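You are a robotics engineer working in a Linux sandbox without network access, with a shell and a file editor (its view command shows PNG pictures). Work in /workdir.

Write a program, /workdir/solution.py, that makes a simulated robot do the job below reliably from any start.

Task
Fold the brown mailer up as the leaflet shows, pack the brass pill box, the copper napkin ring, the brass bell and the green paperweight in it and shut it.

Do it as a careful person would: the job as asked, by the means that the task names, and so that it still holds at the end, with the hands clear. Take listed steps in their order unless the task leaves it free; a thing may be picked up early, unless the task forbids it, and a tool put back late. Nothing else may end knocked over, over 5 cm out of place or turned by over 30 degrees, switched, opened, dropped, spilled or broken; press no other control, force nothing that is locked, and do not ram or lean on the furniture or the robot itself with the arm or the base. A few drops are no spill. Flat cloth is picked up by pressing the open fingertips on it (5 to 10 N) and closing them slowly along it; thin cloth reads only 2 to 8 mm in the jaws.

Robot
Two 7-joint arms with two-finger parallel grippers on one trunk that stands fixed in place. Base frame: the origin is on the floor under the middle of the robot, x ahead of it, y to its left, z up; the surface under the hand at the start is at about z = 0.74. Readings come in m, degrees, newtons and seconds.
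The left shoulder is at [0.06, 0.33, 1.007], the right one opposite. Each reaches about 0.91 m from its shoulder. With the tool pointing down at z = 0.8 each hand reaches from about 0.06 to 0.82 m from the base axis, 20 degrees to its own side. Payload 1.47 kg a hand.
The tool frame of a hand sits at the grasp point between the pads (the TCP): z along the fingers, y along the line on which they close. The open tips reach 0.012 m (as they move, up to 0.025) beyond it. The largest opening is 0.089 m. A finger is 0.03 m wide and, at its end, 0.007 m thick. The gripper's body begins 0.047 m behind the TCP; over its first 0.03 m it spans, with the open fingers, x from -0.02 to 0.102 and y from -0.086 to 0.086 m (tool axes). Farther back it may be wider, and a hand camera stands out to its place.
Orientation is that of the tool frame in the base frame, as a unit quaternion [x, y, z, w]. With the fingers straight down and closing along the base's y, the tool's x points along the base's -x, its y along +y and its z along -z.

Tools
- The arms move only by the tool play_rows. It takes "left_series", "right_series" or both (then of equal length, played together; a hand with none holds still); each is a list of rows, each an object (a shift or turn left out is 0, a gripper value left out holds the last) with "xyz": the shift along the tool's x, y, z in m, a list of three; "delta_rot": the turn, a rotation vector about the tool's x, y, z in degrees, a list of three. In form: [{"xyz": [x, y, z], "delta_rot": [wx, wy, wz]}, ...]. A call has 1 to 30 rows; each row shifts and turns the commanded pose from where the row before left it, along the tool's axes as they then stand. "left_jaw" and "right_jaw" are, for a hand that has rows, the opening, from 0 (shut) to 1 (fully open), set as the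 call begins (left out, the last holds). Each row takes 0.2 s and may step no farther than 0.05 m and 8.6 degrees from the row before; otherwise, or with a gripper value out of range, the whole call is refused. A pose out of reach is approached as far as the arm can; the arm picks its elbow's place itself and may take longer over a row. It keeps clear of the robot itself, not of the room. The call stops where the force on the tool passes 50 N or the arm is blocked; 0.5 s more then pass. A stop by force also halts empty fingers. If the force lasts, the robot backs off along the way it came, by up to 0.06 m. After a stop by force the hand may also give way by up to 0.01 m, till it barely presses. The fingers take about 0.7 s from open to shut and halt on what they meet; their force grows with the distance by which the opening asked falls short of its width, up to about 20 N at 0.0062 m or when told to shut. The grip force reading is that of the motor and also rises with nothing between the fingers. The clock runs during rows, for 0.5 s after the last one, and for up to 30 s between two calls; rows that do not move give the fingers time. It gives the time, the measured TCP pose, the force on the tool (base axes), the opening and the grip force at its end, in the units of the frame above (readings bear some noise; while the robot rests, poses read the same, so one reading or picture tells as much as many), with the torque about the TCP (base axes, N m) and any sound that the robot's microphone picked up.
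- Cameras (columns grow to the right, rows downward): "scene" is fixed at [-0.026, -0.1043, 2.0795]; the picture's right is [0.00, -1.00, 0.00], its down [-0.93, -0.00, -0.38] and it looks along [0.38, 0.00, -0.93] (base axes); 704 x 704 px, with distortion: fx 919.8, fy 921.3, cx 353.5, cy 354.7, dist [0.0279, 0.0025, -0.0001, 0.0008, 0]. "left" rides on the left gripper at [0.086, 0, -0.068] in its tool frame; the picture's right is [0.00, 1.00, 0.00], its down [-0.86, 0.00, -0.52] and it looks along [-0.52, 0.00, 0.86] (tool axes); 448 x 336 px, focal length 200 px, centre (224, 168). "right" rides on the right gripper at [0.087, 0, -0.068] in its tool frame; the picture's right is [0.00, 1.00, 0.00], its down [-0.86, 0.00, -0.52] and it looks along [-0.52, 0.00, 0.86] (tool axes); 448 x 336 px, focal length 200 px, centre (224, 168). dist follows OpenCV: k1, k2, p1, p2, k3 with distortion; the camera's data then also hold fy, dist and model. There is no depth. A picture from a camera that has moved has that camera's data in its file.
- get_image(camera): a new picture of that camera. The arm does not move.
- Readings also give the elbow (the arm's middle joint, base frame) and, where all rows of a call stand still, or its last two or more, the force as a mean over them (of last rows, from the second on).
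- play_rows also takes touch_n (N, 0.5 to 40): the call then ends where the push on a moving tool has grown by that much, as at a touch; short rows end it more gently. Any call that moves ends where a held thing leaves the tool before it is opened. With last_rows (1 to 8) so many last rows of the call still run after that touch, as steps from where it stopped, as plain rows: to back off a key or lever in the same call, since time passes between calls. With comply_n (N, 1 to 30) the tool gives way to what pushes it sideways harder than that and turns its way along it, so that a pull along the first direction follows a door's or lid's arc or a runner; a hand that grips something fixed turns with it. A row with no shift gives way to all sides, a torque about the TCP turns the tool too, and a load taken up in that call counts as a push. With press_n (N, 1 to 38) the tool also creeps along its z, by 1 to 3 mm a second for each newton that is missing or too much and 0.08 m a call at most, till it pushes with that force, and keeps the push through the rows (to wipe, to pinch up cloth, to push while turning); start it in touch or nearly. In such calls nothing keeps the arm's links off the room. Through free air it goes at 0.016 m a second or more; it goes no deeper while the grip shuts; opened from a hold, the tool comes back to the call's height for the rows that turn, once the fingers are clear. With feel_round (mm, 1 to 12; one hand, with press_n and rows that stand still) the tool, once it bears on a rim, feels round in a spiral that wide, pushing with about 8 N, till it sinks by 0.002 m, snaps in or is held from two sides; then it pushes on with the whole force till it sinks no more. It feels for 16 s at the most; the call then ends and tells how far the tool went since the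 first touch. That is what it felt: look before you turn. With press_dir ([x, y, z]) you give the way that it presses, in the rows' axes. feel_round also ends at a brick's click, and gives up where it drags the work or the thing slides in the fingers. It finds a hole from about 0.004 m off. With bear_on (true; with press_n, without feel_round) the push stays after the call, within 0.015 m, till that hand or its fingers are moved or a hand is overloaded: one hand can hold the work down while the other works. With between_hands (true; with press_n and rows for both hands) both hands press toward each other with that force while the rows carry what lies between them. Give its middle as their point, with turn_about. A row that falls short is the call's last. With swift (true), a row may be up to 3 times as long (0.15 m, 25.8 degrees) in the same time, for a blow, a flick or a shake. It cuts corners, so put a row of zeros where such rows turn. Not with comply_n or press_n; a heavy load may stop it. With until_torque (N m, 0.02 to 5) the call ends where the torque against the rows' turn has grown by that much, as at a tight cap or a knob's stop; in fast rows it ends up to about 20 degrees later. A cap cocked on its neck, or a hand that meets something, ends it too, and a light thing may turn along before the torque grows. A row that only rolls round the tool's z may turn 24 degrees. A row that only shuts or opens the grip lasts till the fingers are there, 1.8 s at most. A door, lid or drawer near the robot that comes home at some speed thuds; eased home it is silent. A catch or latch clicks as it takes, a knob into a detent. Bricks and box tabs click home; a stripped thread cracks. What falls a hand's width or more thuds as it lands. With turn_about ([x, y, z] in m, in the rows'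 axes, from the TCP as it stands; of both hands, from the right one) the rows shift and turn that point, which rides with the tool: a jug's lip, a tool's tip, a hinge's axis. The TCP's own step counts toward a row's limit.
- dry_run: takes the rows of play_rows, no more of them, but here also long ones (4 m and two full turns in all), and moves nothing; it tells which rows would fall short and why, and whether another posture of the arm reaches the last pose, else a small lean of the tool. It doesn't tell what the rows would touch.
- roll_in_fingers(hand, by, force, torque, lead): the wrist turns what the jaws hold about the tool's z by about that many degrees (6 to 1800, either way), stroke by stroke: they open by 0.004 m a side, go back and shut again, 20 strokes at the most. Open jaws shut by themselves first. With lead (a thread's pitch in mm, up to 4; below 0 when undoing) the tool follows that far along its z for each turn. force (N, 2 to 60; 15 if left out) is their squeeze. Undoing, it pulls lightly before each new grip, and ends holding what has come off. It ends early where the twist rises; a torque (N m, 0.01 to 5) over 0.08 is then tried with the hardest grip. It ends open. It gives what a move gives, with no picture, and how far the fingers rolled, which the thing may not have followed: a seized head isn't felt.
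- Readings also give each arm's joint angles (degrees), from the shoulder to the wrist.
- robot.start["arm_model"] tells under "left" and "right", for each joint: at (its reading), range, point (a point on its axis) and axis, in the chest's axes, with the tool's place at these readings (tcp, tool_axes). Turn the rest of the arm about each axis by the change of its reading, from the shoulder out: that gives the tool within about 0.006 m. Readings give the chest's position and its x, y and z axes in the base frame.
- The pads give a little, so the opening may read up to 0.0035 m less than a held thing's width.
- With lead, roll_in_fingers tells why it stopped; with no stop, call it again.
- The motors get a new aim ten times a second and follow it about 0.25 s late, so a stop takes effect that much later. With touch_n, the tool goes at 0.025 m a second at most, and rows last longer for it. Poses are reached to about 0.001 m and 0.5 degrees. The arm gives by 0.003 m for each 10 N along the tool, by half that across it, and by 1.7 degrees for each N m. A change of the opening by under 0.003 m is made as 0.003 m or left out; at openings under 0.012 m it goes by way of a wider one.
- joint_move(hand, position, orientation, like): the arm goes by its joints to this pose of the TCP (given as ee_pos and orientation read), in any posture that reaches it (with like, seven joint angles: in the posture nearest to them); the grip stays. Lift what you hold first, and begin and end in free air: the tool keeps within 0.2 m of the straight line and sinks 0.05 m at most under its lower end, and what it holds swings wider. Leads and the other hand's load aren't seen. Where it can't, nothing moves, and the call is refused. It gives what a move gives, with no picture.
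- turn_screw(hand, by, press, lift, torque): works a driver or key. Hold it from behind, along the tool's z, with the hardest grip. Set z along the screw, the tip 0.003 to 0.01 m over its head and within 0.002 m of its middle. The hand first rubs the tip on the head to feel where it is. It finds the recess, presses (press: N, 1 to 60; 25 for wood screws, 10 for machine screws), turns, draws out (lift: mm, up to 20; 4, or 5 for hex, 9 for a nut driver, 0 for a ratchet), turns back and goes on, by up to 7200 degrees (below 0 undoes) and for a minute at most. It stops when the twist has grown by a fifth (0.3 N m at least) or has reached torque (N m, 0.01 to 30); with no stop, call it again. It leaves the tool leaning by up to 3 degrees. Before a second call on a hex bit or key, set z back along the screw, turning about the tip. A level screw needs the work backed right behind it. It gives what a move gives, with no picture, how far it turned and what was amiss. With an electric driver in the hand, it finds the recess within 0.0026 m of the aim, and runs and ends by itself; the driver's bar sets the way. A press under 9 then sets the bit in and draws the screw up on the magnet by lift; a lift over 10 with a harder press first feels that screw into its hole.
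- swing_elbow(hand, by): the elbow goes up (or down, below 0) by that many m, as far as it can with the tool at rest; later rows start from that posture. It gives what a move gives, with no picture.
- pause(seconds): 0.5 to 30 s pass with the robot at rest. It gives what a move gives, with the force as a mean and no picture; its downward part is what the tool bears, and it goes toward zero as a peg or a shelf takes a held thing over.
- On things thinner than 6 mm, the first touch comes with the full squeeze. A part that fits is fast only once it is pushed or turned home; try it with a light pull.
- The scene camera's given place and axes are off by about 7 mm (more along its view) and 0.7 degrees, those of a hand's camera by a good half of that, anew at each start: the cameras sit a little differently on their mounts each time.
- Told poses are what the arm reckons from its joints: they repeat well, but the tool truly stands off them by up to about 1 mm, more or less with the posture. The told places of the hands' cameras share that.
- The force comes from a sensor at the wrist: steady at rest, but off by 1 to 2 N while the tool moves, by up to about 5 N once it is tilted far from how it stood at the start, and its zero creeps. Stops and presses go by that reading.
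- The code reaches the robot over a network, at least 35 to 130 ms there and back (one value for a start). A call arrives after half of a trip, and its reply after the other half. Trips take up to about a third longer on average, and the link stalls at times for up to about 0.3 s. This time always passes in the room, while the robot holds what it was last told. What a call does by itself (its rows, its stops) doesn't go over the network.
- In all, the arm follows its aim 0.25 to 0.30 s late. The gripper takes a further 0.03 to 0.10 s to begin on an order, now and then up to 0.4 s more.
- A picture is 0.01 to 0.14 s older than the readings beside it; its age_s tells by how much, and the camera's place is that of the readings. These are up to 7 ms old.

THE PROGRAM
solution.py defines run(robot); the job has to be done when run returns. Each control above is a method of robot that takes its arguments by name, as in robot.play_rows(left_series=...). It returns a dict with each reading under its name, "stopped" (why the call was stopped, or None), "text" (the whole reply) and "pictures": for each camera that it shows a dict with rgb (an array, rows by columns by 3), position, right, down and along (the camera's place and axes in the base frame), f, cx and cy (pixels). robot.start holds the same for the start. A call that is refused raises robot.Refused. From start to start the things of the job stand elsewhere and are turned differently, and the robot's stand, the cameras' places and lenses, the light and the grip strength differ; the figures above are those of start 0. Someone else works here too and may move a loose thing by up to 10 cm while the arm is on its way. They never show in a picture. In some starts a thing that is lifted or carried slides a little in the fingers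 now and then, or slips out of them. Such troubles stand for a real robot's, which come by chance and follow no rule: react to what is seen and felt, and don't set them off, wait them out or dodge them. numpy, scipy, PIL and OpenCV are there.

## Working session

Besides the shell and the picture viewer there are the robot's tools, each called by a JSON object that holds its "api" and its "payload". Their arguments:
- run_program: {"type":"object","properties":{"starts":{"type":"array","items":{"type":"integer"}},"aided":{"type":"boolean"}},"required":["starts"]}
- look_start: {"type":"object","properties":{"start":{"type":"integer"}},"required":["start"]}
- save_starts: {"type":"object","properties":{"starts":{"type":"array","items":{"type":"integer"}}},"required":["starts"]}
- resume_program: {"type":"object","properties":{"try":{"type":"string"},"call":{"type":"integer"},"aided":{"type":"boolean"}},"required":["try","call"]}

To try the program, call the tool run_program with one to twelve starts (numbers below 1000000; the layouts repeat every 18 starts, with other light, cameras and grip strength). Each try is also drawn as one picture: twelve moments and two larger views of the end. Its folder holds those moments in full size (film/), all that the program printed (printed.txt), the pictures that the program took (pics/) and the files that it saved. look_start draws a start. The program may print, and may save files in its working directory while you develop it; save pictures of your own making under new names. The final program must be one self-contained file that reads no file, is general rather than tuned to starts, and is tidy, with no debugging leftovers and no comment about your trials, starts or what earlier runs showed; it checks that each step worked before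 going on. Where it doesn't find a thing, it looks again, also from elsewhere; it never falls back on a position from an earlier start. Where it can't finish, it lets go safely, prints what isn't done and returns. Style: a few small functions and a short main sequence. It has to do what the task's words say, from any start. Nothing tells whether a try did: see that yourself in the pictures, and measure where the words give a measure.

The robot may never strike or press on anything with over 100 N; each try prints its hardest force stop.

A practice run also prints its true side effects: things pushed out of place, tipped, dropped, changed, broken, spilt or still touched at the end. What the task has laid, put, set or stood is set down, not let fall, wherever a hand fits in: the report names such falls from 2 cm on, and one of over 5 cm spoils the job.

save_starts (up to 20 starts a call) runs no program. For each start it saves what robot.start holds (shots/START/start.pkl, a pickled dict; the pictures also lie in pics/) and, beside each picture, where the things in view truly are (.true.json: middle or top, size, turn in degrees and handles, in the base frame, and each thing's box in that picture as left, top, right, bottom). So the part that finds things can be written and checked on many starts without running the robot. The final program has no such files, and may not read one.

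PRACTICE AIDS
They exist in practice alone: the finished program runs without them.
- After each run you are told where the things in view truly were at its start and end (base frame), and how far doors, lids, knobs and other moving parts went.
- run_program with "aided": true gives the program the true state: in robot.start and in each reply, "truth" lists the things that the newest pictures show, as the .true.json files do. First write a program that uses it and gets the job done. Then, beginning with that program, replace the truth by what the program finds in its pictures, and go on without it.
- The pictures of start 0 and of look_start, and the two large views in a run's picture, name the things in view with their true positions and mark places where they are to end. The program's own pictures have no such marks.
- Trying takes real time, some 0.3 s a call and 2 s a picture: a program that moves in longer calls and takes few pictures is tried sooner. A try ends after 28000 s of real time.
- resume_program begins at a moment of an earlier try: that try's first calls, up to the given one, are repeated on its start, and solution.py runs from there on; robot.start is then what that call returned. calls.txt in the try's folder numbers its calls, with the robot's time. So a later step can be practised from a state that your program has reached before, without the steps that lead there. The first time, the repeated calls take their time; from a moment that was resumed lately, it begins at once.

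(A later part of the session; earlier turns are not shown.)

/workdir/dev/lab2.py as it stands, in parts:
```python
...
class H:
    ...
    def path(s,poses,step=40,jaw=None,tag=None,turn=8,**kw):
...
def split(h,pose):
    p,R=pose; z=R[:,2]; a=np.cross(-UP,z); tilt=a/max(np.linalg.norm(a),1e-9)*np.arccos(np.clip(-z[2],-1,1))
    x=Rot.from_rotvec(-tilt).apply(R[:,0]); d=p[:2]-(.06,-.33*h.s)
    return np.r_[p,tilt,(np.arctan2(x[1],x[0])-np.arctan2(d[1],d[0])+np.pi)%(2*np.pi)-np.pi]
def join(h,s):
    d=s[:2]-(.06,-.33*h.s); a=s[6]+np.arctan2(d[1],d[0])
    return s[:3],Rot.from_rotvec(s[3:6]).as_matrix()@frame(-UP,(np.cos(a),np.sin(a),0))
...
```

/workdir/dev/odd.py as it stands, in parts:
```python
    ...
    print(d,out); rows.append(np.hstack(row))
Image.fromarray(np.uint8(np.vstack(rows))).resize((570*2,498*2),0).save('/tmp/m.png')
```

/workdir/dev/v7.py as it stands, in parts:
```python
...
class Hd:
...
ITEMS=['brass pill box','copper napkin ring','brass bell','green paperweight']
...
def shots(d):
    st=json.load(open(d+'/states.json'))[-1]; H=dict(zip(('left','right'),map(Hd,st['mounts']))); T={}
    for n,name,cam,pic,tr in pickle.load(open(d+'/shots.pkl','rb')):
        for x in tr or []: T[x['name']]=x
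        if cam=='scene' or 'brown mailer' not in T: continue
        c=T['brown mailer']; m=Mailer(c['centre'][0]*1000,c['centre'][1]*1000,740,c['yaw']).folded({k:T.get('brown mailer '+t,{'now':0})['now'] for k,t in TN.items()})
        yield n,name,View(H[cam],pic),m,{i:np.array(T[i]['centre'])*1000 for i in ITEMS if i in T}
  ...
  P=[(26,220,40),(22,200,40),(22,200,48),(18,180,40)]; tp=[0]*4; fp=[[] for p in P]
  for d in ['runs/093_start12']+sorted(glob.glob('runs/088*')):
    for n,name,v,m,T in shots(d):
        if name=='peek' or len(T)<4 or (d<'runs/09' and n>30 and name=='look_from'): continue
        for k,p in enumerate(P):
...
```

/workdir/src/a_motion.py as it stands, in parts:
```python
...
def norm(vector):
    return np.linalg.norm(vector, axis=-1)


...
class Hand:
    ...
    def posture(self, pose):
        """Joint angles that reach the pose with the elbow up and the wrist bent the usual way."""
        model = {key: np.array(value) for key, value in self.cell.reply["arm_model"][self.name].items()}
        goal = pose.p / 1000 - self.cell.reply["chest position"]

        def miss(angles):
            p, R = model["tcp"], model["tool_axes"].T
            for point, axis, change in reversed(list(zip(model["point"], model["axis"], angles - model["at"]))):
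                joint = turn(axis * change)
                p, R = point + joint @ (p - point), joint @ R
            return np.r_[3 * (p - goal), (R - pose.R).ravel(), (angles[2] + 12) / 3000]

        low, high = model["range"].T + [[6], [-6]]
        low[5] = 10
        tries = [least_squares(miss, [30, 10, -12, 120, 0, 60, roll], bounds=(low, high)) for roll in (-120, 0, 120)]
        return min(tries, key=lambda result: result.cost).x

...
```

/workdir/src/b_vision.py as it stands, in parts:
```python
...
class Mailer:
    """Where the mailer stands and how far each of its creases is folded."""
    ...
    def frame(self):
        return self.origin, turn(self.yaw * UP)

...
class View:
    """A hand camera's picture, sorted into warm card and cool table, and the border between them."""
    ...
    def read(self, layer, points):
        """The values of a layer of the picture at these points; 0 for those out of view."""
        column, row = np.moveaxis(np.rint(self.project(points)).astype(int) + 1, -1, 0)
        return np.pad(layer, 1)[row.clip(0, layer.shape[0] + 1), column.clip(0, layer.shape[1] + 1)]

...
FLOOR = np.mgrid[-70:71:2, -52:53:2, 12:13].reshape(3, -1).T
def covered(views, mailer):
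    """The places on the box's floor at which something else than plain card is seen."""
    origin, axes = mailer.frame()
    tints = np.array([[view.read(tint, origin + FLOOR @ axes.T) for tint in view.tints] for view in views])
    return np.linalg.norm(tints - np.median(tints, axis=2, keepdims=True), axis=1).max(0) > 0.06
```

```bash
cd /workdir; cat > dev/v8.py <<'E'
import sys; sys.path.insert(0,'dev')
from v7 import *
# cache: for each run, pairs of locate views during packing, with the truth
out={}
for d in sorted(glob.glob('runs/094*')+glob.glob('runs/088*')+glob.glob('runs/093*')):
    st=json.load(open(d+'/states.json')); c={s['i']:s['call'] for s in st}
    if 12 not in c: continue
    lo,hi=c[12]-3,c.get(16,9999); S=pickle.load(open(d+'/shots.pkl','rb')); T={}; prev=None; L=[]
    for n,name,cam,pic,tr in S:
        for x in tr or []: T[x['name']]=x
        if lo<=n<=hi and name=='look_from' and abs(pic['position'][2]-1.043)<.006:
            if cam=='right' and prev and prev[0]==n-1: L.append((n,prev[1],pic,{k:dict(T[k]) for k in ITEMS+['brown mailer']}))
            prev=(n,pic)
    out[d[5:]]=(st[-1]['mounts'],L)
pickle.dump(out,open('/tmp/packviews.pkl','wb'))
rows=[]
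for k,(mounts,L) in out.items():
    n,a,b,T=L[-1]; c=T['brown mailer']; m=Mailer(c['centre'][0]*1000,c['centre'][1]*1000,740,c['yaw']); o,R=m.frame()
    V=[View(Hd(x),p) for x,p in zip(mounts,(a,b))]
    ims=[np.dstack([v.read(p['rgb'][...,i],o+FLOOR@R.T).reshape(71,53) for i in(2,1,0)]) for v,p in zip(V,(a,b))]
    ims.append(np.dstack([255*covered(V,m).reshape(71,53)]*3))
    im=cv2.resize(np.uint8(np.hstack(ims)),None,fx=2.2,fy=2.2,interpolation=cv2.INTER_NEAREST); cv2.putText(im,k,(2,12),0,.45,(0,255,255),1); rows.append(im)
rows+=[rows[0]*0]*(-len(rows)%4)
cv2.imwrite('/tmp/m.png',np.vstack([np.hstack(rows[i:i+4]) for i in range(0,len(rows),4)]))
E
python3 dev/v8.py
```

```text
(no output)
```

View /tmp/m.png

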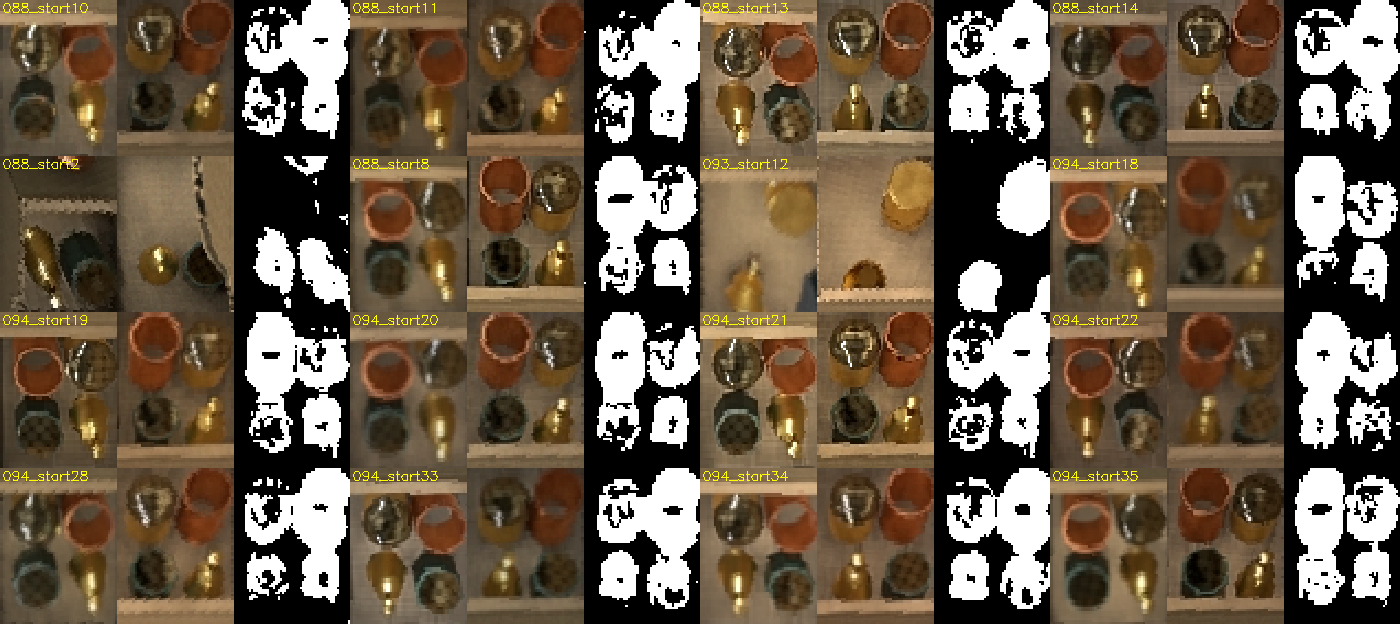

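```bash
cd /workdir; cat > dev/v9.py <<'E'
import sys; sys.path.insert(0,'dev')
from v7 import *
out=pickle.load(open('/tmp/packviews.pkl','rb'))
def cov(V,P,m,dark):
    o,R=m.frame(); res=0
    for v,p in zip(V,P):
        col=np.array([v.read(l,o+FLOOR@R.T) for l in cv2.split(cv2.GaussianBlur(np.float32(p['rgb']),(0,0),.7))]).T+1
        light=col.sum(1); tint=col/light[:,None]
        res=res|(norm(tint-np.median(tint,0))>.06)|(light<dark*np.percentile(light,60))
    return res
for k,(mounts,L) in out.items():
    if k=='088_start2': continue
    s=k
    for dark in(.5,.6,.68):
        by={}
        for n,a,b,T in L:
            c=T['brown mailer']; m=Mailer(c['centre'][0]*1000,c['centre'][1]*1000,740,c['yaw'])
            N=sum(norm(np.array(T[i]['centre'][:2])-c['centre'][:2])<.08 for i in ITEMS)
            by.setdefault(N,[]).append(100*cov([View(Hd(x),p) for x,p in zip(mounts,(a,b))],(a,b),m,dark).mean())
        s+=' | '+' '.join('%.0f-%.0f'%(min(x),max(x)) for N,x in sorted(by.items()))
    print(s)
E
python3 dev/v9.py; grep -n "look_from\|SEE\|^==" runs/094_start18/log.txt | sed -n '/== 18/,$p' | head -8 | cut -c1-60
```

```text
088_start10 | 0-0 22-22 32-32 42-42 49-50 | 1-1 23-23 33-33 43-44 52-52 | 7-7 24-25 35-36 48-48 53-53
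088_start11 | 3-3 13-13 23-23 43-43 49-50 | 5-5 15-15 26-26 46-46 52-53 | 9-9 20-20 32-32 50-50 55-56
088_start13 | 0-0 22-22 32-32 43-44 50-51 | 2-2 23-23 35-35 46-47 51-53 | 7-7 26-26 38-38 49-49 55-56
088_start14 | 0-0 21-21 33-34 42-42 50-50 | 1-1 22-22 35-35 43-44 53-53 | 13-13 26-26 38-39 45-45 56-56
088_start8 | 1-1 16-16 25-26 36-36 51-51 | 4-4 19-19 29-29 39-39 52-52 | 13-13 24-24 35-35 42-42 55-55
093_start12 | 0-0 17-17 26-31 | 2-2 18-18 27-32 | 6-7 21-22 28-34
094_start18 | 0-0 11-11 21-22 29-32 46-46 | 3-3 16-16 24-25 33-36 49-49 | 10-10 24-24 31-32 38-42 51-51
094_start19 | 1-1 15-15 25-25 36-36 49-49 | 5-5 20-20 29-30 38-39 52-52 | 12-12 25-25 36-36 42-43 53-54
094_start20 | 0-0 14-15 24-24 41-41 50-50 | 1-1 17-17 26-27 43-43 51-52 | 6-6 21-21 30-30 46-46 54-54
094_start21 | 0-0 10-10 31-31 43-43 53-53 | 2-2 11-11 31-31 44-44 54-55 | 9-9 16-17 32-32 45-45 57-57
094_start22 | 1-1 10-10 23-23 32-33 46-47 | 5-5 14-14 27-28 34-36 48-49 | 11-11 22-22 37-37 42-44 49-50
094_start28 | 0-0 10-10 31-31 40-41 47-49 | 3-3 12-12 31-31 42-43 50-51 | 8-8 18-18 34-34 46-46 52-53
094_start33 | 0-0 22-22 33-33 41-41 50-50 | 8-8 22-24 35-35 42-42 51-51 | 10-10 28-29 41-41 44-44 53-53
094_start34 | 0-0 21-21 32-32 43-43 49-50 | 2-2 22-22 34-34 45-45 51-52 | 13-13 24-24 35-35 47-47 54-54
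094_start35 | 0-0 10-10 26-26 43-43 51-52 | 13-13 19-19 32-33 44-45 54-54 | 18-18 28-28 43-43 48-48 56-56
631:== 18 crease the tuck flap call 684 t 1001.8
644:  697 look_from  L [159.7 -0.7 223.7] F[-0.5 -1.1 1.8] o
645:  698 look_from jm L [174.3 -61.4 361.2] F[0.4 -0.5 0.3]
646:  699 look_from jm R [176.1 -56. 361.5] F[-0.7 0.5 0.9] 
647:  702 look_from  L [174.2 -61.2 361. ] F[-0. -0.1 0.4] o
648:  703 look_from jm L [188.7 -63.4 222. ] F[0.1 0.2 0.1] 
649:  704 look_from jm R [190.8 -56.8 222.6] F[-0.4 -0. 0.3]
650:  SEE [506.3   1.1 740. ] -91.3 err [0.9 0.3] -0.3 tilt 
```

```bash
cd /workdir && ls && wc -l src/*.py && cat src/a_motion.py src/b_vision.py
```

```text
dev
pics
runs
shots
solution.py
src
start0
  260 src/a_motion.py
  177 src/b_vision.py
  161 src/c_cell.py
  211 src/d_fold.py
  116 src/e_pack.py
   94 src/z_main.py
 1019 total
"""Fold the mailer, pack the four wares in it and shut it.

Lengths are in mm, angles in degrees and forces in N.  The mailer's frame has its origin on the
table under the middle of its floor, u to the right, v toward the lid and w up.  A hand's places
are given in that frame, mirrored for the left hand, so that +u is always the hand's own side.
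"""
import re
from collections import namedtuple
from contextlib import suppress
from functools import partial

import cv2
import numpy as np
from scipy import ndimage
from scipy.optimize import least_squares
from scipy.spatial.transform import Rotation

OUT, BACK, UP = np.eye(3)
IN, FRONT = -OUT, -BACK
WIDEST = 88.8
WARES = 4
Pose = namedtuple("Pose", "p R")


class Trouble(Exception):
    """A step did not go as it should."""


def sin(angle):
    return np.sin(np.radians(angle))


def cos(angle):
    return np.cos(np.radians(angle))


def heading(vector):
    return np.degrees(np.arctan2(vector[1], vector[0]))


def wrap(angle):
    return (angle + 180) % 360 - 180


def norm(vector):
    return np.linalg.norm(vector, axis=-1)


def turn(rotvec):
    return cv2.Rodrigues(np.radians(np.asarray(rotvec, float)))[0]


def turn_between(a, b):
    return Rotation.from_matrix(a.T @ b).as_rotvec(degrees=True)


def lean(out=0, back=0):
    """Direction from the fingertips to the wrist of a hand that leans outward and backward."""
    return np.array([sin(out) / cos(out), sin(back) / cos(back), 1])


def tool_axes(axis, camera):
    z = -axis / norm(axis)
    y = np.cross(z, camera) / norm(np.cross(z, camera))
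    return np.column_stack([np.cross(y, z), y, z])


def tip_length(opening):
    """How far the fingertips reach beyond the TCP; they swing on links of 55 mm."""
    return np.sqrt(55 ** 2 - (opening / 2 - 9) ** 2) - 30


def raised(pose, height):
    return Pose(pose.p + height * UP, pose.R)


# ---------------------------------------------------------------------------------------- motion

class Hand:
    """One arm, with the pose that it was last sent to."""

    def __init__(self, cell, name):
        self.cell, self.name = cell, name
        self.side = 1 if name == "right" else -1
        self.mirror = np.array([self.side, 1, 1])
        self.shoulder = np.array([60, -330 * self.side, 0])
        self.mount = np.zeros(7)
        self.aim, self.asked, self.loaded = self.measured(), WIDEST, False

    def measured(self):
        reply = self.cell.reply
        return Pose(np.array(reply[self.name + "_ee_pos"]) * 1000,
                    Rotation.from_quat(reply[self.name + "_orientation"]).as_matrix())

    def force(self):
        return np.array(self.cell.reply[self.name + "_ft_force"])

    def opening(self):
        return self.cell.reply[self.name + "_opening"] * 1000

    def at(self, u, v, w, axis=UP, camera=OUT, opening=0, pad=None, corner=0):
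        """The pose that puts the fingertips, or the tip of the pad on the side `pad`, at (u, v, w)."""
        origin, axes = self.cell.mailer.frame()
        axes = axes * self.mirror
        R = tool_axes(axes @ axis, axes @ camera)
        across = 0 if pad is None else np.sign(R[:, 1] @ axes @ pad) * opening / 2
        return Pose(origin + axes @ (u, v, w) - R @ (corner, across, tip_length(opening)), R)

    def over(self, place, roll, tilt=0, opening=0):
        """The pose with the fingertips at a place in the base frame, leaning toward the camera.

        At roll 0 the camera is on the side away from the shoulder; at 90 it is on the outer side.
        """
        camera = turn((heading(place - self.shoulder) - self.side * roll) * UP)[:, 0]
        R = tool_axes(cos(tilt) * UP + sin(tilt) * camera, camera)
        return Pose(place - tip_length(opening) * R[:, 2], R)

    def tilt_and_roll(self, pose):
        pivot = np.cross(pose.R[:, 2], UP)
        tilt = pivot / max(norm(pivot), 1e-9) * np.degrees(np.arccos(np.clip(-pose.R[2, 2], -1, 1)))
        camera = turn(-tilt) @ pose.R[:, 0]
        return np.r_[tilt, self.side * wrap(heading(pose.p - self.shoulder) - heading(camera))]

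    def swing(self, goal):
        """A way to the goal on which the wrist does not roll past the end of its range."""
        a, b = (np.r_[pose.p, self.tilt_and_roll(pose)] for pose in (self.aim, goal))
        count = int(max(norm((b - a)[:3]) / 35, (norm((b - a)[3:]) + norm((b - a)[:2]) / 10) / 7)) + 2
        return [Pose(x[:3], turn(x[3:6]) @ self.over(x[:3], x[6]).R) for x in np.linspace(a, b, count)[1:]]

    def posture(self, pose):
        """Joint angles that reach the pose with the elbow up and the wrist bent the usual way."""
        model = {key: np.array(value) for key, value in self.cell.reply["arm_model"][self.name].items()}
        goal = pose.p / 1000 - self.cell.reply["chest position"]

        def miss(angles):
            p, R = model["tcp"], model["tool_axes"].T
            for point, axis, change in reversed(list(zip(model["point"], model["axis"], angles - model["at"]))):
                joint = turn(axis * change)
                p, R = point + joint @ (p - point), joint @ R
            return np.r_[3 * (p - goal), (R - pose.R).ravel(), (angles[2] + 12) / 3000]

        low, high = model["range"].T + [[6], [-6]]
        low[5] = 10
        tries = [least_squares(miss, [30, 10, -12, 120, 0, 60, roll], bounds=(low, high)) for roll in (-120, 0, 120)]
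        return min(tries, key=lambda result: result.cost).x

    def jump(self, pose):
        """Go to a pose in free air by the joints; where they find no way, come near by rows first."""
        go = partial(self.cell.call, "joint_move", hand=self.name, position=list(pose.p / 1000),
                     orientation=list(Rotation.from_matrix(pose.R).as_quat()), like=list(self.posture(pose)))
        try:
            stopped = go()["stopped"]
        except Trouble:
            with suppress(Trouble):
                self.move(*self.swing(raised(pose, 80)))
            stopped = go()["stopped"]
        self.aim = self.measured() if stopped else pose
        if stopped:
            raise Trouble(stopped)

    def stand_by(self, roll):
        self.jump(self.over(np.array([450, -300 * self.side, self.cell.mailer.origin[2] + 220]), roll))

    def move(self, *poses, **options):
        return self.cell.move({self: poses}, **options)

    def shift(self, offset, **options):
        return self.move(Pose(self.aim.p + offset, self.aim.R), **options)

    def jaw(self, opening):
        self.move(*[self.aim] * 3, jaw=opening)

    def pinch(self, what):
        """Shut the fingers on one thickness of card."""
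        self.jaw(0)
        if not 1.5 < self.opening() < 7:
            raise Trouble(f"the {what} is not between the fingers")

    def look(self):
        return View(self, self.cell.call("get_image", camera=self.name)["pictures"][self.name])

    def bear(self, *forces):
        """Push down with each of these forces in turn, easing off what pushes sideways."""
        for force in forces:
            self.shift(np.clip((self.force() - force * UP) * 0.34, -6, 6))


def rows_through(starts, paths, step):
    """Cut the hands' paths, which have equally many poses, into rows that run side by side."""
    rows = []
    for goals in zip(*paths):
        turns = [turn_between(a.R, b.R) for a, b in zip(starts, goals)]
        far = max(norm(b.p - a.p) for a, b in zip(starts, goals))
        count = int(max(far / step, norm(turns).max() / 8.2) - 1e-6) + 1
        rows += [[Pose(a.p + (b.p - a.p) * t, a.R @ turn(by * t)) for a, b, by in zip(starts, goals, turns)]
                 for t in np.arange(1, count + 1) / count]
        starts = goals
    return rows


class Arms:
    """The robot and its newest readings."""

    def __init__(self, robot):
        self.robot, self.reply, self.heard = robot, dict(robot.start), ""
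        self.hands = self.left, self.right = Hand(self, "left"), Hand(self, "right")

    def call(self, control, **arguments):
        try:
            reply = getattr(self.robot, control)(**arguments)
        except self.robot.Refused as refusal:
            raise Trouble(str(refusal)) from None
        self.reply.update(reply)
        self.heard += str(reply.get("heard") or "")
        return reply

    def other(self, hand):
        return self.right if hand is self.left else self.left

    def both(self, path, **options):
        return self.move({hand: path(hand) for hand in self.hands}, **options)

    def move(self, paths, step=40, jaw=None, touch=None):
        """Move the hands through their poses; True if a touch that was asked for ended the move."""
        hands = list(paths)
        rows = rows_through([hand.aim for hand in hands], paths.values(), step)
        extra = {} if touch is None else {"touch_n": touch}
        for hand in hands if jaw is not None else ():
            hand.asked, extra[hand.name + "_jaw"] = jaw, min(jaw / WIDEST, 1)
        while rows:
            reply = self.play(hands, rows[:30], extra)
            stopped = reply["stopped"] or ""
            for hand in hands:
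                if hand.loaded and ("left the tool" in stopped or hand.opening() < hand.asked + 2):
                    hand.loaded = False
                    raise Trouble("a ware slipped out of the fingers")
            if "as was asked" in stopped:
                return True
            if "left the tool" in stopped:
                rest = rows[min(int(re.search(r"\d+|$", stopped)[0] or 30), len(rows)) - 1:]
                rows = rows_through([hand.aim for hand in hands], zip(*rest), 45)
            elif stopped:
                raise Trouble(stopped)
            elif any(norm(hand.aim.p - goal.p) > 6 for hand, goal in zip(hands, rows[:30][-1])):
                raise Trouble("a pose is out of reach")
            else:
                rows = rows_through([hand.aim for hand in hands], zip(*rows[30:]), 45)
        return False

    def play(self, hands, rows, extra):
        series = {}
        for hand, poses in zip(hands, zip(*rows)):
            series[hand.name + "_series"] = [
                {"xyz": list(a.R.T @ (b.p - a.p) / 1000), "delta_rot": list(turn_between(a.R, b.R))}
                for a, b in zip((hand.aim, *poses), poses)]
        reply = self.call("play_rows", **series, **extra)
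        for hand, goal in zip(hands, rows[-1]):
            short = "out of reach" in reply["text"] and norm(hand.measured().p - goal.p) > 3
            hand.aim = hand.measured() if reply["stopped"] or short else goal
        return reply


# ---------------------------------------------------------------------------------------- vision

def both_halves(*points):
    return [*points, *[(-u, v) for u, v in points[::-1]]]


def blank_panels():
    """For each panel: its parent, the way it points from its crease, the crease's place, its outline."""
    panels = {"floor": (None, BACK, 0, both_halves((93.2, -59), (93.2, 59))),
              "front": ("floor", FRONT, 59, both_halves((90, -59), (90, -116.5))),
              "back": ("floor", BACK, 59, both_halves((90, 59), (90, 117))),
              "lid": ("back", BACK, 117, both_halves((81.5, 117), (81.5, 231.6))),
              "tuck": ("lid", BACK, 231.6, both_halves((77, 231.6), (77, 266), (71, 277), (59, 282.7)))}
    flaps = {"front ear": ("front", 90, [(90, -61), (144.7, -62), (144.7, -99.5), (119.5, -113), (90, -114.5)]),
             "back ear": ("back", 90, [(90, 61), (144.7, 62), (144.7, 99.5), (119.5, 113), (90, 114.5)]),
             "wing": ("lid", 81.5, [(81.5, 118), (98, 124.5), (113, 139), (130.6, 167), (130.6, 208), (81.5, 225)]),
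             "wall": ("floor", 93.2, [(93.2, -60.5), (151.2, -60.5), (151.2, 60.5), (93.2, 60.5)]),
             "top": ("{} wall", 151.2, [(151.2, -56), (158.2, -56), (158.2, 56), (151.2, 56)]),
             "inner": ("{} top", 158.2, [(158.2, -56), (214.7, -53.3), (214.7, 53.3), (158.2, 56)])}
    for side, sign in (("left", -1), ("right", 1)):
        for name, (parent, crease, outline) in flaps.items():
            panels[f"{side} {name}"] = (parent.format(side), sign * OUT, crease, np.multiply(outline, (sign, 1)))
    return panels


PANELS = blank_panels()
CARD = 3
SLABS = [np.c_[np.tile(np.resize(panel[3], (8, 2)), (2, 1)), np.repeat((0, CARD), 8)] for panel in PANELS.values()]


class Mailer:
    """Where the mailer stands and how far each of its creases is folded."""

    def __init__(self, x, y, z, yaw, *folds):
        self.origin, self.yaw = np.array([x, y, z], float), yaw
        self.folds = dict(zip(PANELS, folds or np.zeros(len(PANELS))))

    def numbers(self):
        return np.r_[self.origin, self.yaw, list(self.folds.values())]

    def folded(self, folds):
        return Mailer(*self.origin, self.yaw, *{**self.folds, **folds}.values())

    def frame(self):
        return self.origin, turn(self.yaw * UP)

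    def slabs(self):
        """The corners of all panels in the base frame."""
        poses = {None: Pose(*self.frame())}
        for name, (parent, way, crease, _) in PANELS.items():
            (p, R), hinge = poses[parent], crease * way + CARD / 2 * UP
            folded = R @ turn(self.folds[name] * np.array([way[1], -way[0], 0]))
            poses[name] = Pose(p + (R - folded) @ hinge, folded)
        return np.array([poses[name].p + slab @ poses[name].R.T for name, slab in zip(PANELS, SLABS)])


class View:
    """A hand camera's picture, sorted into warm card and cool table, and the border between them."""

    def __init__(self, hand, picture):
        self.hand, self.place = hand, np.array(picture["position"]) * 1000
        self.axes = np.column_stack([picture[axis] for axis in ("right", "down", "along")])
        self.focus, self.centre = picture["f"], (picture["cx"] - 0.5, picture["cy"] - 0.5)
        red, green, blue = cv2.split(cv2.GaussianBlur(np.float32(picture["rgb"]), (0, 0), 0.7))
        self.tints = np.array([red, green, blue]) / (red + green + blue + 1)
        warmth = (red - blue) / (red + blue + 20)
        self.card = ndimage.binary_opening(warmth > 0.07, np.ones((4, 4)))
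        usual = np.median(np.r_[(blue - red)[warmth < -0.1], 40])
        self.table = ndimage.binary_opening((warmth < -0.05) & (blue - red > 0.27 * usual), np.ones((3, 3)))
        self.border = self.find_border(red - blue)

    def find_border(self, shade):
        level = shade - (ndimage.maximum_filter(shade, 5) + ndimage.minimum_filter(shade, 5)) / 2
        slope = np.dstack(np.gradient(shade))
        on = ndimage.maximum_filter(self.card, 5) & ndimage.maximum_filter(self.table, 5)
        on &= abs(level) < norm(slope) / 2
        return (np.argwhere(on) - slope[on] * (level[on] / norm(slope[on]) ** 2)[:, None])[:, ::-1]

    def project(self, points):
        shift, tilt, zoom = np.split(self.hand.mount, (3, 6))
        seen = ((points - self.place) @ self.axes - shift) @ turn(tilt)
        return seen[..., :2] / np.maximum(seen[..., 2:], 10) * (1 + zoom) * self.focus + self.centre

    def read(self, layer, points):
        """The values of a layer of the picture at these points; 0 for those out of view."""
        column, row = np.moveaxis(np.rint(self.project(points)).astype(int) + 1, -1, 0)
        return np.pad(layer, 1)[row.clip(0, layer.shape[0] + 1), column.clip(0, layer.shape[1] + 1)]

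    def outside(self, slabs, pixels):
        """How far each pixel lies outside the outline of the slabs."""
        corners = self.project(slabs)
        edges = np.diff(corners[:, :9], axis=1)
        axes = np.hstack([edges[:, :2], edges[..., ::-1] * (1, -1)])
        axes /= norm(axes)[..., None]
        spans, along = axes @ corners.swapaxes(1, 2), axes @ pixels.T
        low, high = spans.min(2, keepdims=True), spans.max(2, keepdims=True)
        return np.maximum(along - high, low - along).max(1).min(0)


def search(mailer, views, shift, spin):
    """The place, within this shift and spin, at which the mailer covers most card and least table."""
    slabs = mailer.slabs() - mailer.origin
    points = np.unique((0.8 * slabs[:, :8] + 0.2 * slabs.mean(1, keepdims=True)).reshape(-1, 3), axis=0)
    shifts = np.mgrid[-shift:shift + 1:10, -shift:shift + 1:10, :1].reshape(3, -1).T + mailer.origin
    spins = np.arange(-spin, spin + 1, 6)
    scores = [sum(view.read(1 * view.card - view.table, shifts[:, None] + points @ turn(by * UP).T).sum(1)
                  for view in views) for by in spins]
    best_spin, best_shift = np.unravel_index(np.argmax(scores), np.shape(scores))
    return Mailer(*shifts[best_shift], mailer.yaw + spins[best_spin], *mailer.folds.values())


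def fit(mailer, views, hands=()):
    """Match the mailer's outline to the borders seen; the mounts of these hands' cameras are found too."""
    guess = np.r_[mailer.numbers(), np.zeros(7 * len(hands))]
    scale = np.r_[30, 30, 0, 10, [8 * (fold != 0) for fold in mailer.folds.values()], [3, 3, 3, 0.3, 0.3, 0.3, 0.006] * len(hands)]
    steps = np.diag(scale)[scale > 0]

    def unpack(x):
        numbers, *mounts = np.split(guess + x @ steps, 4 + len(PANELS) + 7 * np.arange(len(hands)))
        for hand, mount in zip(hands, mounts):
            hand.mount = mount
        return Mailer(*numbers)

    def gaps(x):
        slabs = unpack(x).slabs()
        return np.concatenate([view.outside(slabs, view.border[::3]) for view in views])

    x, free = np.zeros(len(steps)), np.eye(len(steps))
    for reach in (10, 10, 8, 6, 5, 4, 3, 2, 2, 1, 1, 1):
        gap = gaps(x)
        slopes = np.array([gaps(x + nudge) - gap for nudge in free / 100]) * 100
        weighted = slopes / (1 + (gap / reach) ** 2) ** 2 / reach
        x -= np.linalg.solve(weighted @ slopes.T + free, weighted @ gap + x)
    return unpack(x)


def support(mailer, views, reach=1.2):
    """How many pixels of border lie on the mailer's outline."""
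    return sum(np.sum(abs(view.outside(mailer.slabs(), view.border)) < reach) for view in views)


GRID = np.moveaxis(np.mgrid[150:1000:2, -650:650:2, :1], 0, -1)[:, :, 0]


def opened(mask, width):
    """The mask on the grid without the parts that are narrower than the width."""
    disc = cv2.getStructuringElement(cv2.MORPH_ELLIPSE, (width // 2 | 1,) * 2)
    return cv2.morphologyEx(np.uint8(mask), cv2.MORPH_OPEN, disc)


def bare(view, mailer, height=0):
    """The places of the grid at which nothing but the table or the mailer is seen."""
    layer = np.uint8(view.table)
    for corners in view.project(mailer.slabs()):
        cv2.fillConvexPoly(layer, cv2.convexHull(np.int32(corners.round())), 1)
    return opened(1 - view.read(layer, GRID + (mailer.origin[2] + height) * UP), 6) == 0


def wares_in(view, mailer):
    """Where round things of a ware's size stand on the table."""
    gaps = ndimage.label(bare(view, mailer, 11))[0]
    solid = (gaps == 0) | (np.bincount(gaps.ravel())[gaps] < 300)
    _, blobs, sizes, _ = cv2.connectedComponentsWithStats(opened(solid, 26))
    return [GRID[blobs == blob].mean(0) + mailer.origin[2] * UP
            for blob, size in enumerate(sizes) if size[4] > 220 and max(size[2:4]) < 40]


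FLOOR = np.mgrid[-70:71:2, -52:53:2, 12:13].reshape(3, -1).T


def covered(views, mailer):
    """The places on the box's floor at which something else than plain card is seen."""
    origin, axes = mailer.frame()
    tints = np.array([[view.read(tint, origin + FLOOR @ axes.T) for tint in view.tints] for view in views])
    return np.linalg.norm(tints - np.median(tints, axis=2, keepdims=True), axis=1).max(0) > 0.06
```

```bash
cd /workdir && cat src/c_cell.py src/z_main.py && cat dev/build.py
```

```text
class Cell(Arms):
    """The robot with what it knows of the table, the mailer and the wares."""

    def __init__(self, robot):
        super().__init__(robot)
        self.mailer = Mailer(500, 0, 740, -90)
        self.wares, self.packed, self.taken = [], 0, np.zeros(len(FLOOR), bool)
        self.views = self.clearance = self.bench = None

    def look_from(self, middle, apart, height, roll, tilt=0):
        """A view from each hand, from either side of a place on the table."""
        self.both(lambda hand: [hand.aim], jaw=WIDEST)
        for hand in self.hands:
            place = np.r_[middle, self.mailer.origin[2]] + (0, -apart * hand.side, height)
            hand.jump(hand.over(place, roll, tilt))
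        return [hand.look() for hand in self.hands]

    def look_around(self):
        stations = (420, 210, 270, -135), (460, 260, 280, -70), (480, 200, 270, 15), (450, 230, 260, 105)
        return [view for x, *station in stations for view in self.look_from((x, 0), *station)]

    def locate(self, *guesses):
        """Stand back and find the mailer anew, from the guess that fits best; look all round if none fits."""
        middle = np.clip(self.mailer.origin[:2] - (60, 0), (250, -230), (560, 230))
        of_lid = self.look_from(middle, 170, 350, 100, 25) if self.packed == WARES else []
        views = self.views = of_lid + self.look_from(middle, 190, 210, 110)
        for shift, spin in (40, 18), (160, 90):
            fits = [fit(search(guess, views[-2:], shift, spin), views) for guess in guesses]
            best = max(fits, key=lambda mailer: support(mailer, views))
            if support(best, views) > max(150, 0.6 * support(best, views, 12)):
                self.mailer = best.folded({name: 0 for name, fold in best.folds.items() if abs(fold) < 6})
                return
            views = self.look_around()
        raise Trouble("the mailer is not to be made out")

    def list_wares(self, views):
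        """Note where the wares that are still to be packed stand, going by the nearest view of each."""
        sightings = [(norm(ware - view.place), ware) for view in views for ware in wares_in(view, self.mailer)]
        wares = []
        for _, ware in sorted(sightings, key=lambda sighting: sighting[0]):
            if all(norm(ware - known) > 35 for known in wares):
                wares.append(ware)
        wares.sort(key=lambda ware: -sum(norm(ware - seen) < 35 for _, seen in sightings))
        self.wares = wares[:WARES - self.packed]


# ----------------------------------------------------------------------------------- making room

def survey(cell):
    """Find the blank, the wares, the free table and a place on it to work at."""
    views = cell.look_around()
    cell.mailer = fit(search(cell.mailer, views[-2:], 200, 180), views, cell.hands)
    table = opened(~np.any([bare(view, cell.mailer) for view in views], axis=0), 80) == 0
    cell.clearance = 2 * ndimage.distance_transform_edt(table)
    blank = np.zeros((321, 321), np.float32)
    for *_, outline in PANELS.values():
        cv2.fillConvexPoly(blank, np.int32(np.clip(outline, (-300, -80), 300) / 2 + 160), 1)
    cost = cv2.filter2D(np.float32(cell.clearance < 16), -1, blank) + norm(GRID - (450, 0, 0))
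    cell.bench = GRID.reshape(-1, 3)[cost.argmin()] + cell.mailer.origin[2] * UP
    cell.list_wares(views)
    if len(cell.wares) < WARES:
        raise Trouble("not all of the wares are in sight")


def sight(hand, place):
    """Look straight down at a place, if need be from higher up, and return where the nearest ware stands."""
    outward = (place - hand.shoulder) * (1, 1, 0)
    within_reach = place - outward * max(0, 1 - 735 / norm(outward))
    for height in 150, 240:
        above = hand.over(within_reach + height * UP, -135 if norm(outward) < 620 else -40)
        hand.move(*hand.swing(Pose(above.p - 70 * above.R[:, 0], above.R)), jaw=WIDEST)
        near = [ware for ware in wares_in(hand.look(), hand.cell.mailer) if norm(ware - place) < 130]
        if near:
            return min(near, key=lambda ware: norm(ware - place))
    raise Trouble("a ware is not where it was")


def pick(hand, place):
    """Lift the ware that stands at about this place; returns the height at which it is gripped.

    Drums are taken by their sides, the bell by its knob, and what has fallen over as it lies.
    """
    grips = [(8, 35.5, 39, 48), (26, 0, 7, 48)]
    hand.stand_by(-90)
    for _ in range(5):
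        expected, place = place, sight(hand, place)
        if norm(place - expected) > 15:
            continue
        tilt = np.interp(norm((place - hand.shoulder)[:2]), (700, 790), (13, 35))
        grip = hand.over(place + 15 * (sin(tilt) - sin(13)) * UP, -135, tilt, 42)
        hand.move(*hand.swing(raised(grip, 100)), raised(grip, 48), jaw=76)
        still_there = any(norm(ware - place) < 22 for ware in wares_in(hand.look(), hand.cell.mailer))
        if still_there and not hand.move(raised(grip, 8), touch=6):
            for height, squeeze, least, most in grips:
                hand.move(raised(grip, height))
                hand.jaw(squeeze)
                if least < hand.opening() < most:
                    hand.loaded = True
                    hand.shift(40 * UP)
                    return height
                hand.jaw(60)
            grips = [*grips[:2], (7, 0, 7, 50)]
        hand.move(raised(grip, 70), jaw=76, step=15)
    raise Trouble("a ware could not be picked up")


def put(hand, pose):
    """Set the held ware down and let go of it."""
    hand.move(raised(pose, 25))
    hand.move(raised(pose, -3), touch=3)
    hand.loaded = False
    hand.jaw(max(hand.opening() + 7, 30))
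    hand.move(raised(pose, 50))


def clear_space(cell):
    """Set aside the wares that stand where the blank or the hands will pass."""
    def distance(places):
        return np.minimum(norm(places - cell.bench), norm(places - cell.mailer.origin))

    places = GRID.reshape(-1, 3) + cell.bench[2] * UP
    places = places[(cell.clearance.ravel() > 60) & (distance(places) > 340) & (abs(places[:, 1]) > 350)]
    in_the_way = [ware for ware in cell.wares if distance(ware) < 318 or abs(ware[1]) < 280]
    for ware in in_the_way:
        hand = cell.left if ware[1] > 0 else cell.right
        free = np.all([norm(places - other) > 100 for other in cell.wares if other is not ware], axis=0)
        spots = places[free & (abs(norm((places - hand.shoulder)[:, :2]) - 460) < 150)]
        if not len(spots):
            raise Trouble("there is no room to set a ware aside")
        spot = spots[norm(spots - ware).argmin()]
        down = hand.over(spot + pick(hand, ware) * UP, -135, 13, 42)
        hand.move(*hand.swing(raised(down, 40)))
        put(hand, down)
        hand.move(raised(down, 150))
        ware[:] = spot
    if in_the_way:
        cell.locate(cell.mailer)


def square_up(cell):
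    """Slide the blank to the working place with a fingertip of each hand, its lid away from the robot."""
    for _ in range(12):
        origin, axes = cell.mailer.frame()
        middle = origin + 15 * axes[:, 1]
        shift, spin = cell.bench + (15, 0, 0) - middle, wrap(-90 - cell.mailer.yaw)
        if norm(shift) < 20 and abs(spin) < 7:
            return
        spin = np.clip(1.3 * spin, -50, 50) * (norm(shift) < 50)
        shift[0] -= abs(spin) / 4

        def tip(hand, part, height):
            outward = turn((part - 0.5) * spin * UP) @ (0, -hand.side, 0)
            return Pose(middle + part * shift + 106 * outward + (height + tip_length(0)) * UP, tool_axes(UP, outward))

        cell.both(lambda hand: [tip(hand, 0, height) for height in (60, 20, 8, 4, 0.5)], jaw=0)
        cell.both(lambda hand: [tip(hand, part, 0.5) for part in np.linspace(0.1, 1, 10)], step=12)
        cell.both(lambda hand: [tip(hand, 1, height) for height in (6, 100)])
        cell.locate(Mailer(*(origin + shift), cell.mailer.yaw + 0.7 * spin).folded(cell.mailer.folds))
    raise Trouble("the blank does not slide to the working place")


# --------------------------------------------------------------------------------- main sequence

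def on_side(side, **folds):
    return {f"{side} {name.replace('_', ' ')}": angle for name, angle in folds.items()}


def plan(cell):
    """The steps, each with the angles at which the creases rest once it has worked."""
    left, right = cell.hands
    locked = dict(wall=90, top=90, inner=90, front_ear=90, back_ear=90)
    return [("find the things", survey, cell, {}),
            ("make room", clear_space, cell, {}),
            ("square the blank up", square_up, cell, {}),
            ("bend a wing up", pry_wing, cell, on_side("left", wing=28)),
            ("raise the front and back walls", raise_walls, cell, {"back": 45, "lid": 9, "left wing": 21, "front": 65}),
            ("fold the left ears in", fold_ears, left, on_side("left", front_ear=88, back_ear=85)),
            ("fold the right ears in", fold_ears, right, on_side("right", front_ear=88, back_ear=85)),
            ("raise the right wall", raise_side, right, on_side("right", wall=41)),
            ("lock the right wall", lock_side, right, {"front": 88, "back": 88, "lid": 0, **on_side("right", **locked)}),
            ("flatten the wing", flatten_wing, left, on_side("left", wing=0)),
            ("raise the left wall", raise_side, left, on_side("left", wall=41)),
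            ("lock the left wall", lock_side, left, on_side("left", **locked)),
            *[(f"pack ware {number} of 4", pack_one, cell, {}) for number in (1, 2, 3, 4)],
            ("fold the left wing in", fold_wing, left, on_side("left", wing=92)),
            ("fold the right wing in", fold_wing, right, on_side("right", wing=92)),
            ("crease the tuck flap", crease_tuck, left, {"tuck": 47}),
            ("shut the lid", shut_lid, left, {"lid": 90, "tuck": 90})]


def let_go(cell):
    """Set down what is carried, open the fingers and draw both hands back."""
    for hand in cell.hands:
        hand.aim = hand.measured()
        with suppress(Trouble):
            if hand.loaded:
                hand.shift(-150 * UP, touch=3)
        hand.loaded = False
        with suppress(Trouble):
            hand.shift(-2 * hand.aim.R[:, 2])
            hand.jaw(hand.opening() + 14)
            hand.shift(-70 * hand.aim.R[:, 2], step=20)
            hand.shift(max(0, cell.mailer.origin[2] + 200 - hand.aim.p[2]) * UP, step=20)


def outcomes(mailer, folds):
    """How a step may have left its creases: all folded, none, all in part, or all but the first or last."""
    yield mailer.folded(folds)
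    if folds:
        yield mailer
        yield mailer.folded({name: mailer.folds[name] or 0.55 * angle for name, angle in folds.items()})
    if len(folds) > 1:
        yield mailer.folded(dict(list(folds.items())[1:]))
        yield mailer.folded(dict(list(folds.items())[:-1]))


def attempt(cell, step, subject, folds):
    """Do a step and see that it worked; try again if it did not."""
    before = cell.mailer.folds
    due = {name: angle - before[name] for name, angle in folds.items() if abs(angle - before[name]) > 15}
    for again in range(6):
        trouble = None
        try:
            if again:
                cell.list_wares(cell.look_around())
            if folds:
                clear_space(cell)
                bring_back(cell)
            step(subject)
        except Trouble as error:
            trouble = error
            let_go(cell)
        cell.locate(*outcomes(cell.mailer, folds))
        short = [name for name in due if (folds[name] - cell.mailer.folds[name]) / due[name] > 0.35]
        if not (short if folds else trouble):
            cell.mailer = cell.mailer.folded({**before, **folds})
            return
        trouble = trouble or Trouble("not folded far enough: " + ", ".join(short))
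        print(f"{step.__name__}: {trouble}")
    raise trouble


def run(robot):
    cell = Cell(robot)
    steps = plan(cell)
    for index, (_, step, subject, folds) in enumerate(steps):
        try:
            attempt(cell, step, subject, folds)
        except Trouble as trouble:
            let_go(cell)
            print(f"Stopped ({trouble}). Not done:", "; ".join(name for name, *_ in steps[index:]))
            return
    print("The mailer is folded, packed and shut.")
# usage: build.py LAST [rundir step] ; 'final' -> no debug
import sys,glob,json,os
src=''.join(open(f).read() for f in sorted(glob.glob('/workdir/src/*.py')))
if sys.argv[1]!='final':
    st=None
    if len(sys.argv)>2:
        d=glob.glob(f'/workdir/runs/{sys.argv[2]}*')[0]; st=[s for s in json.load(open(d+'/states.json')) if s['i']==int(sys.argv[3])][0]; print(os.path.basename(d),'call',st['call'])
    src+=f'\nLAST={sys.argv[1]}; PEEK={os.environ.get("PEEK",1)}; WATCH={os.environ.get("WATCH",0)}; RESUME={st}\n'+open('/workdir/dev/debug.py').read()+(open(os.environ['X']).read() if 'X' in os.environ else '')
else: src=''.join(l for l in src.splitlines(True) if '.peek()' not in l)
open('/workdir/solution.py','w').write(src); compile(src,'s','exec')
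```

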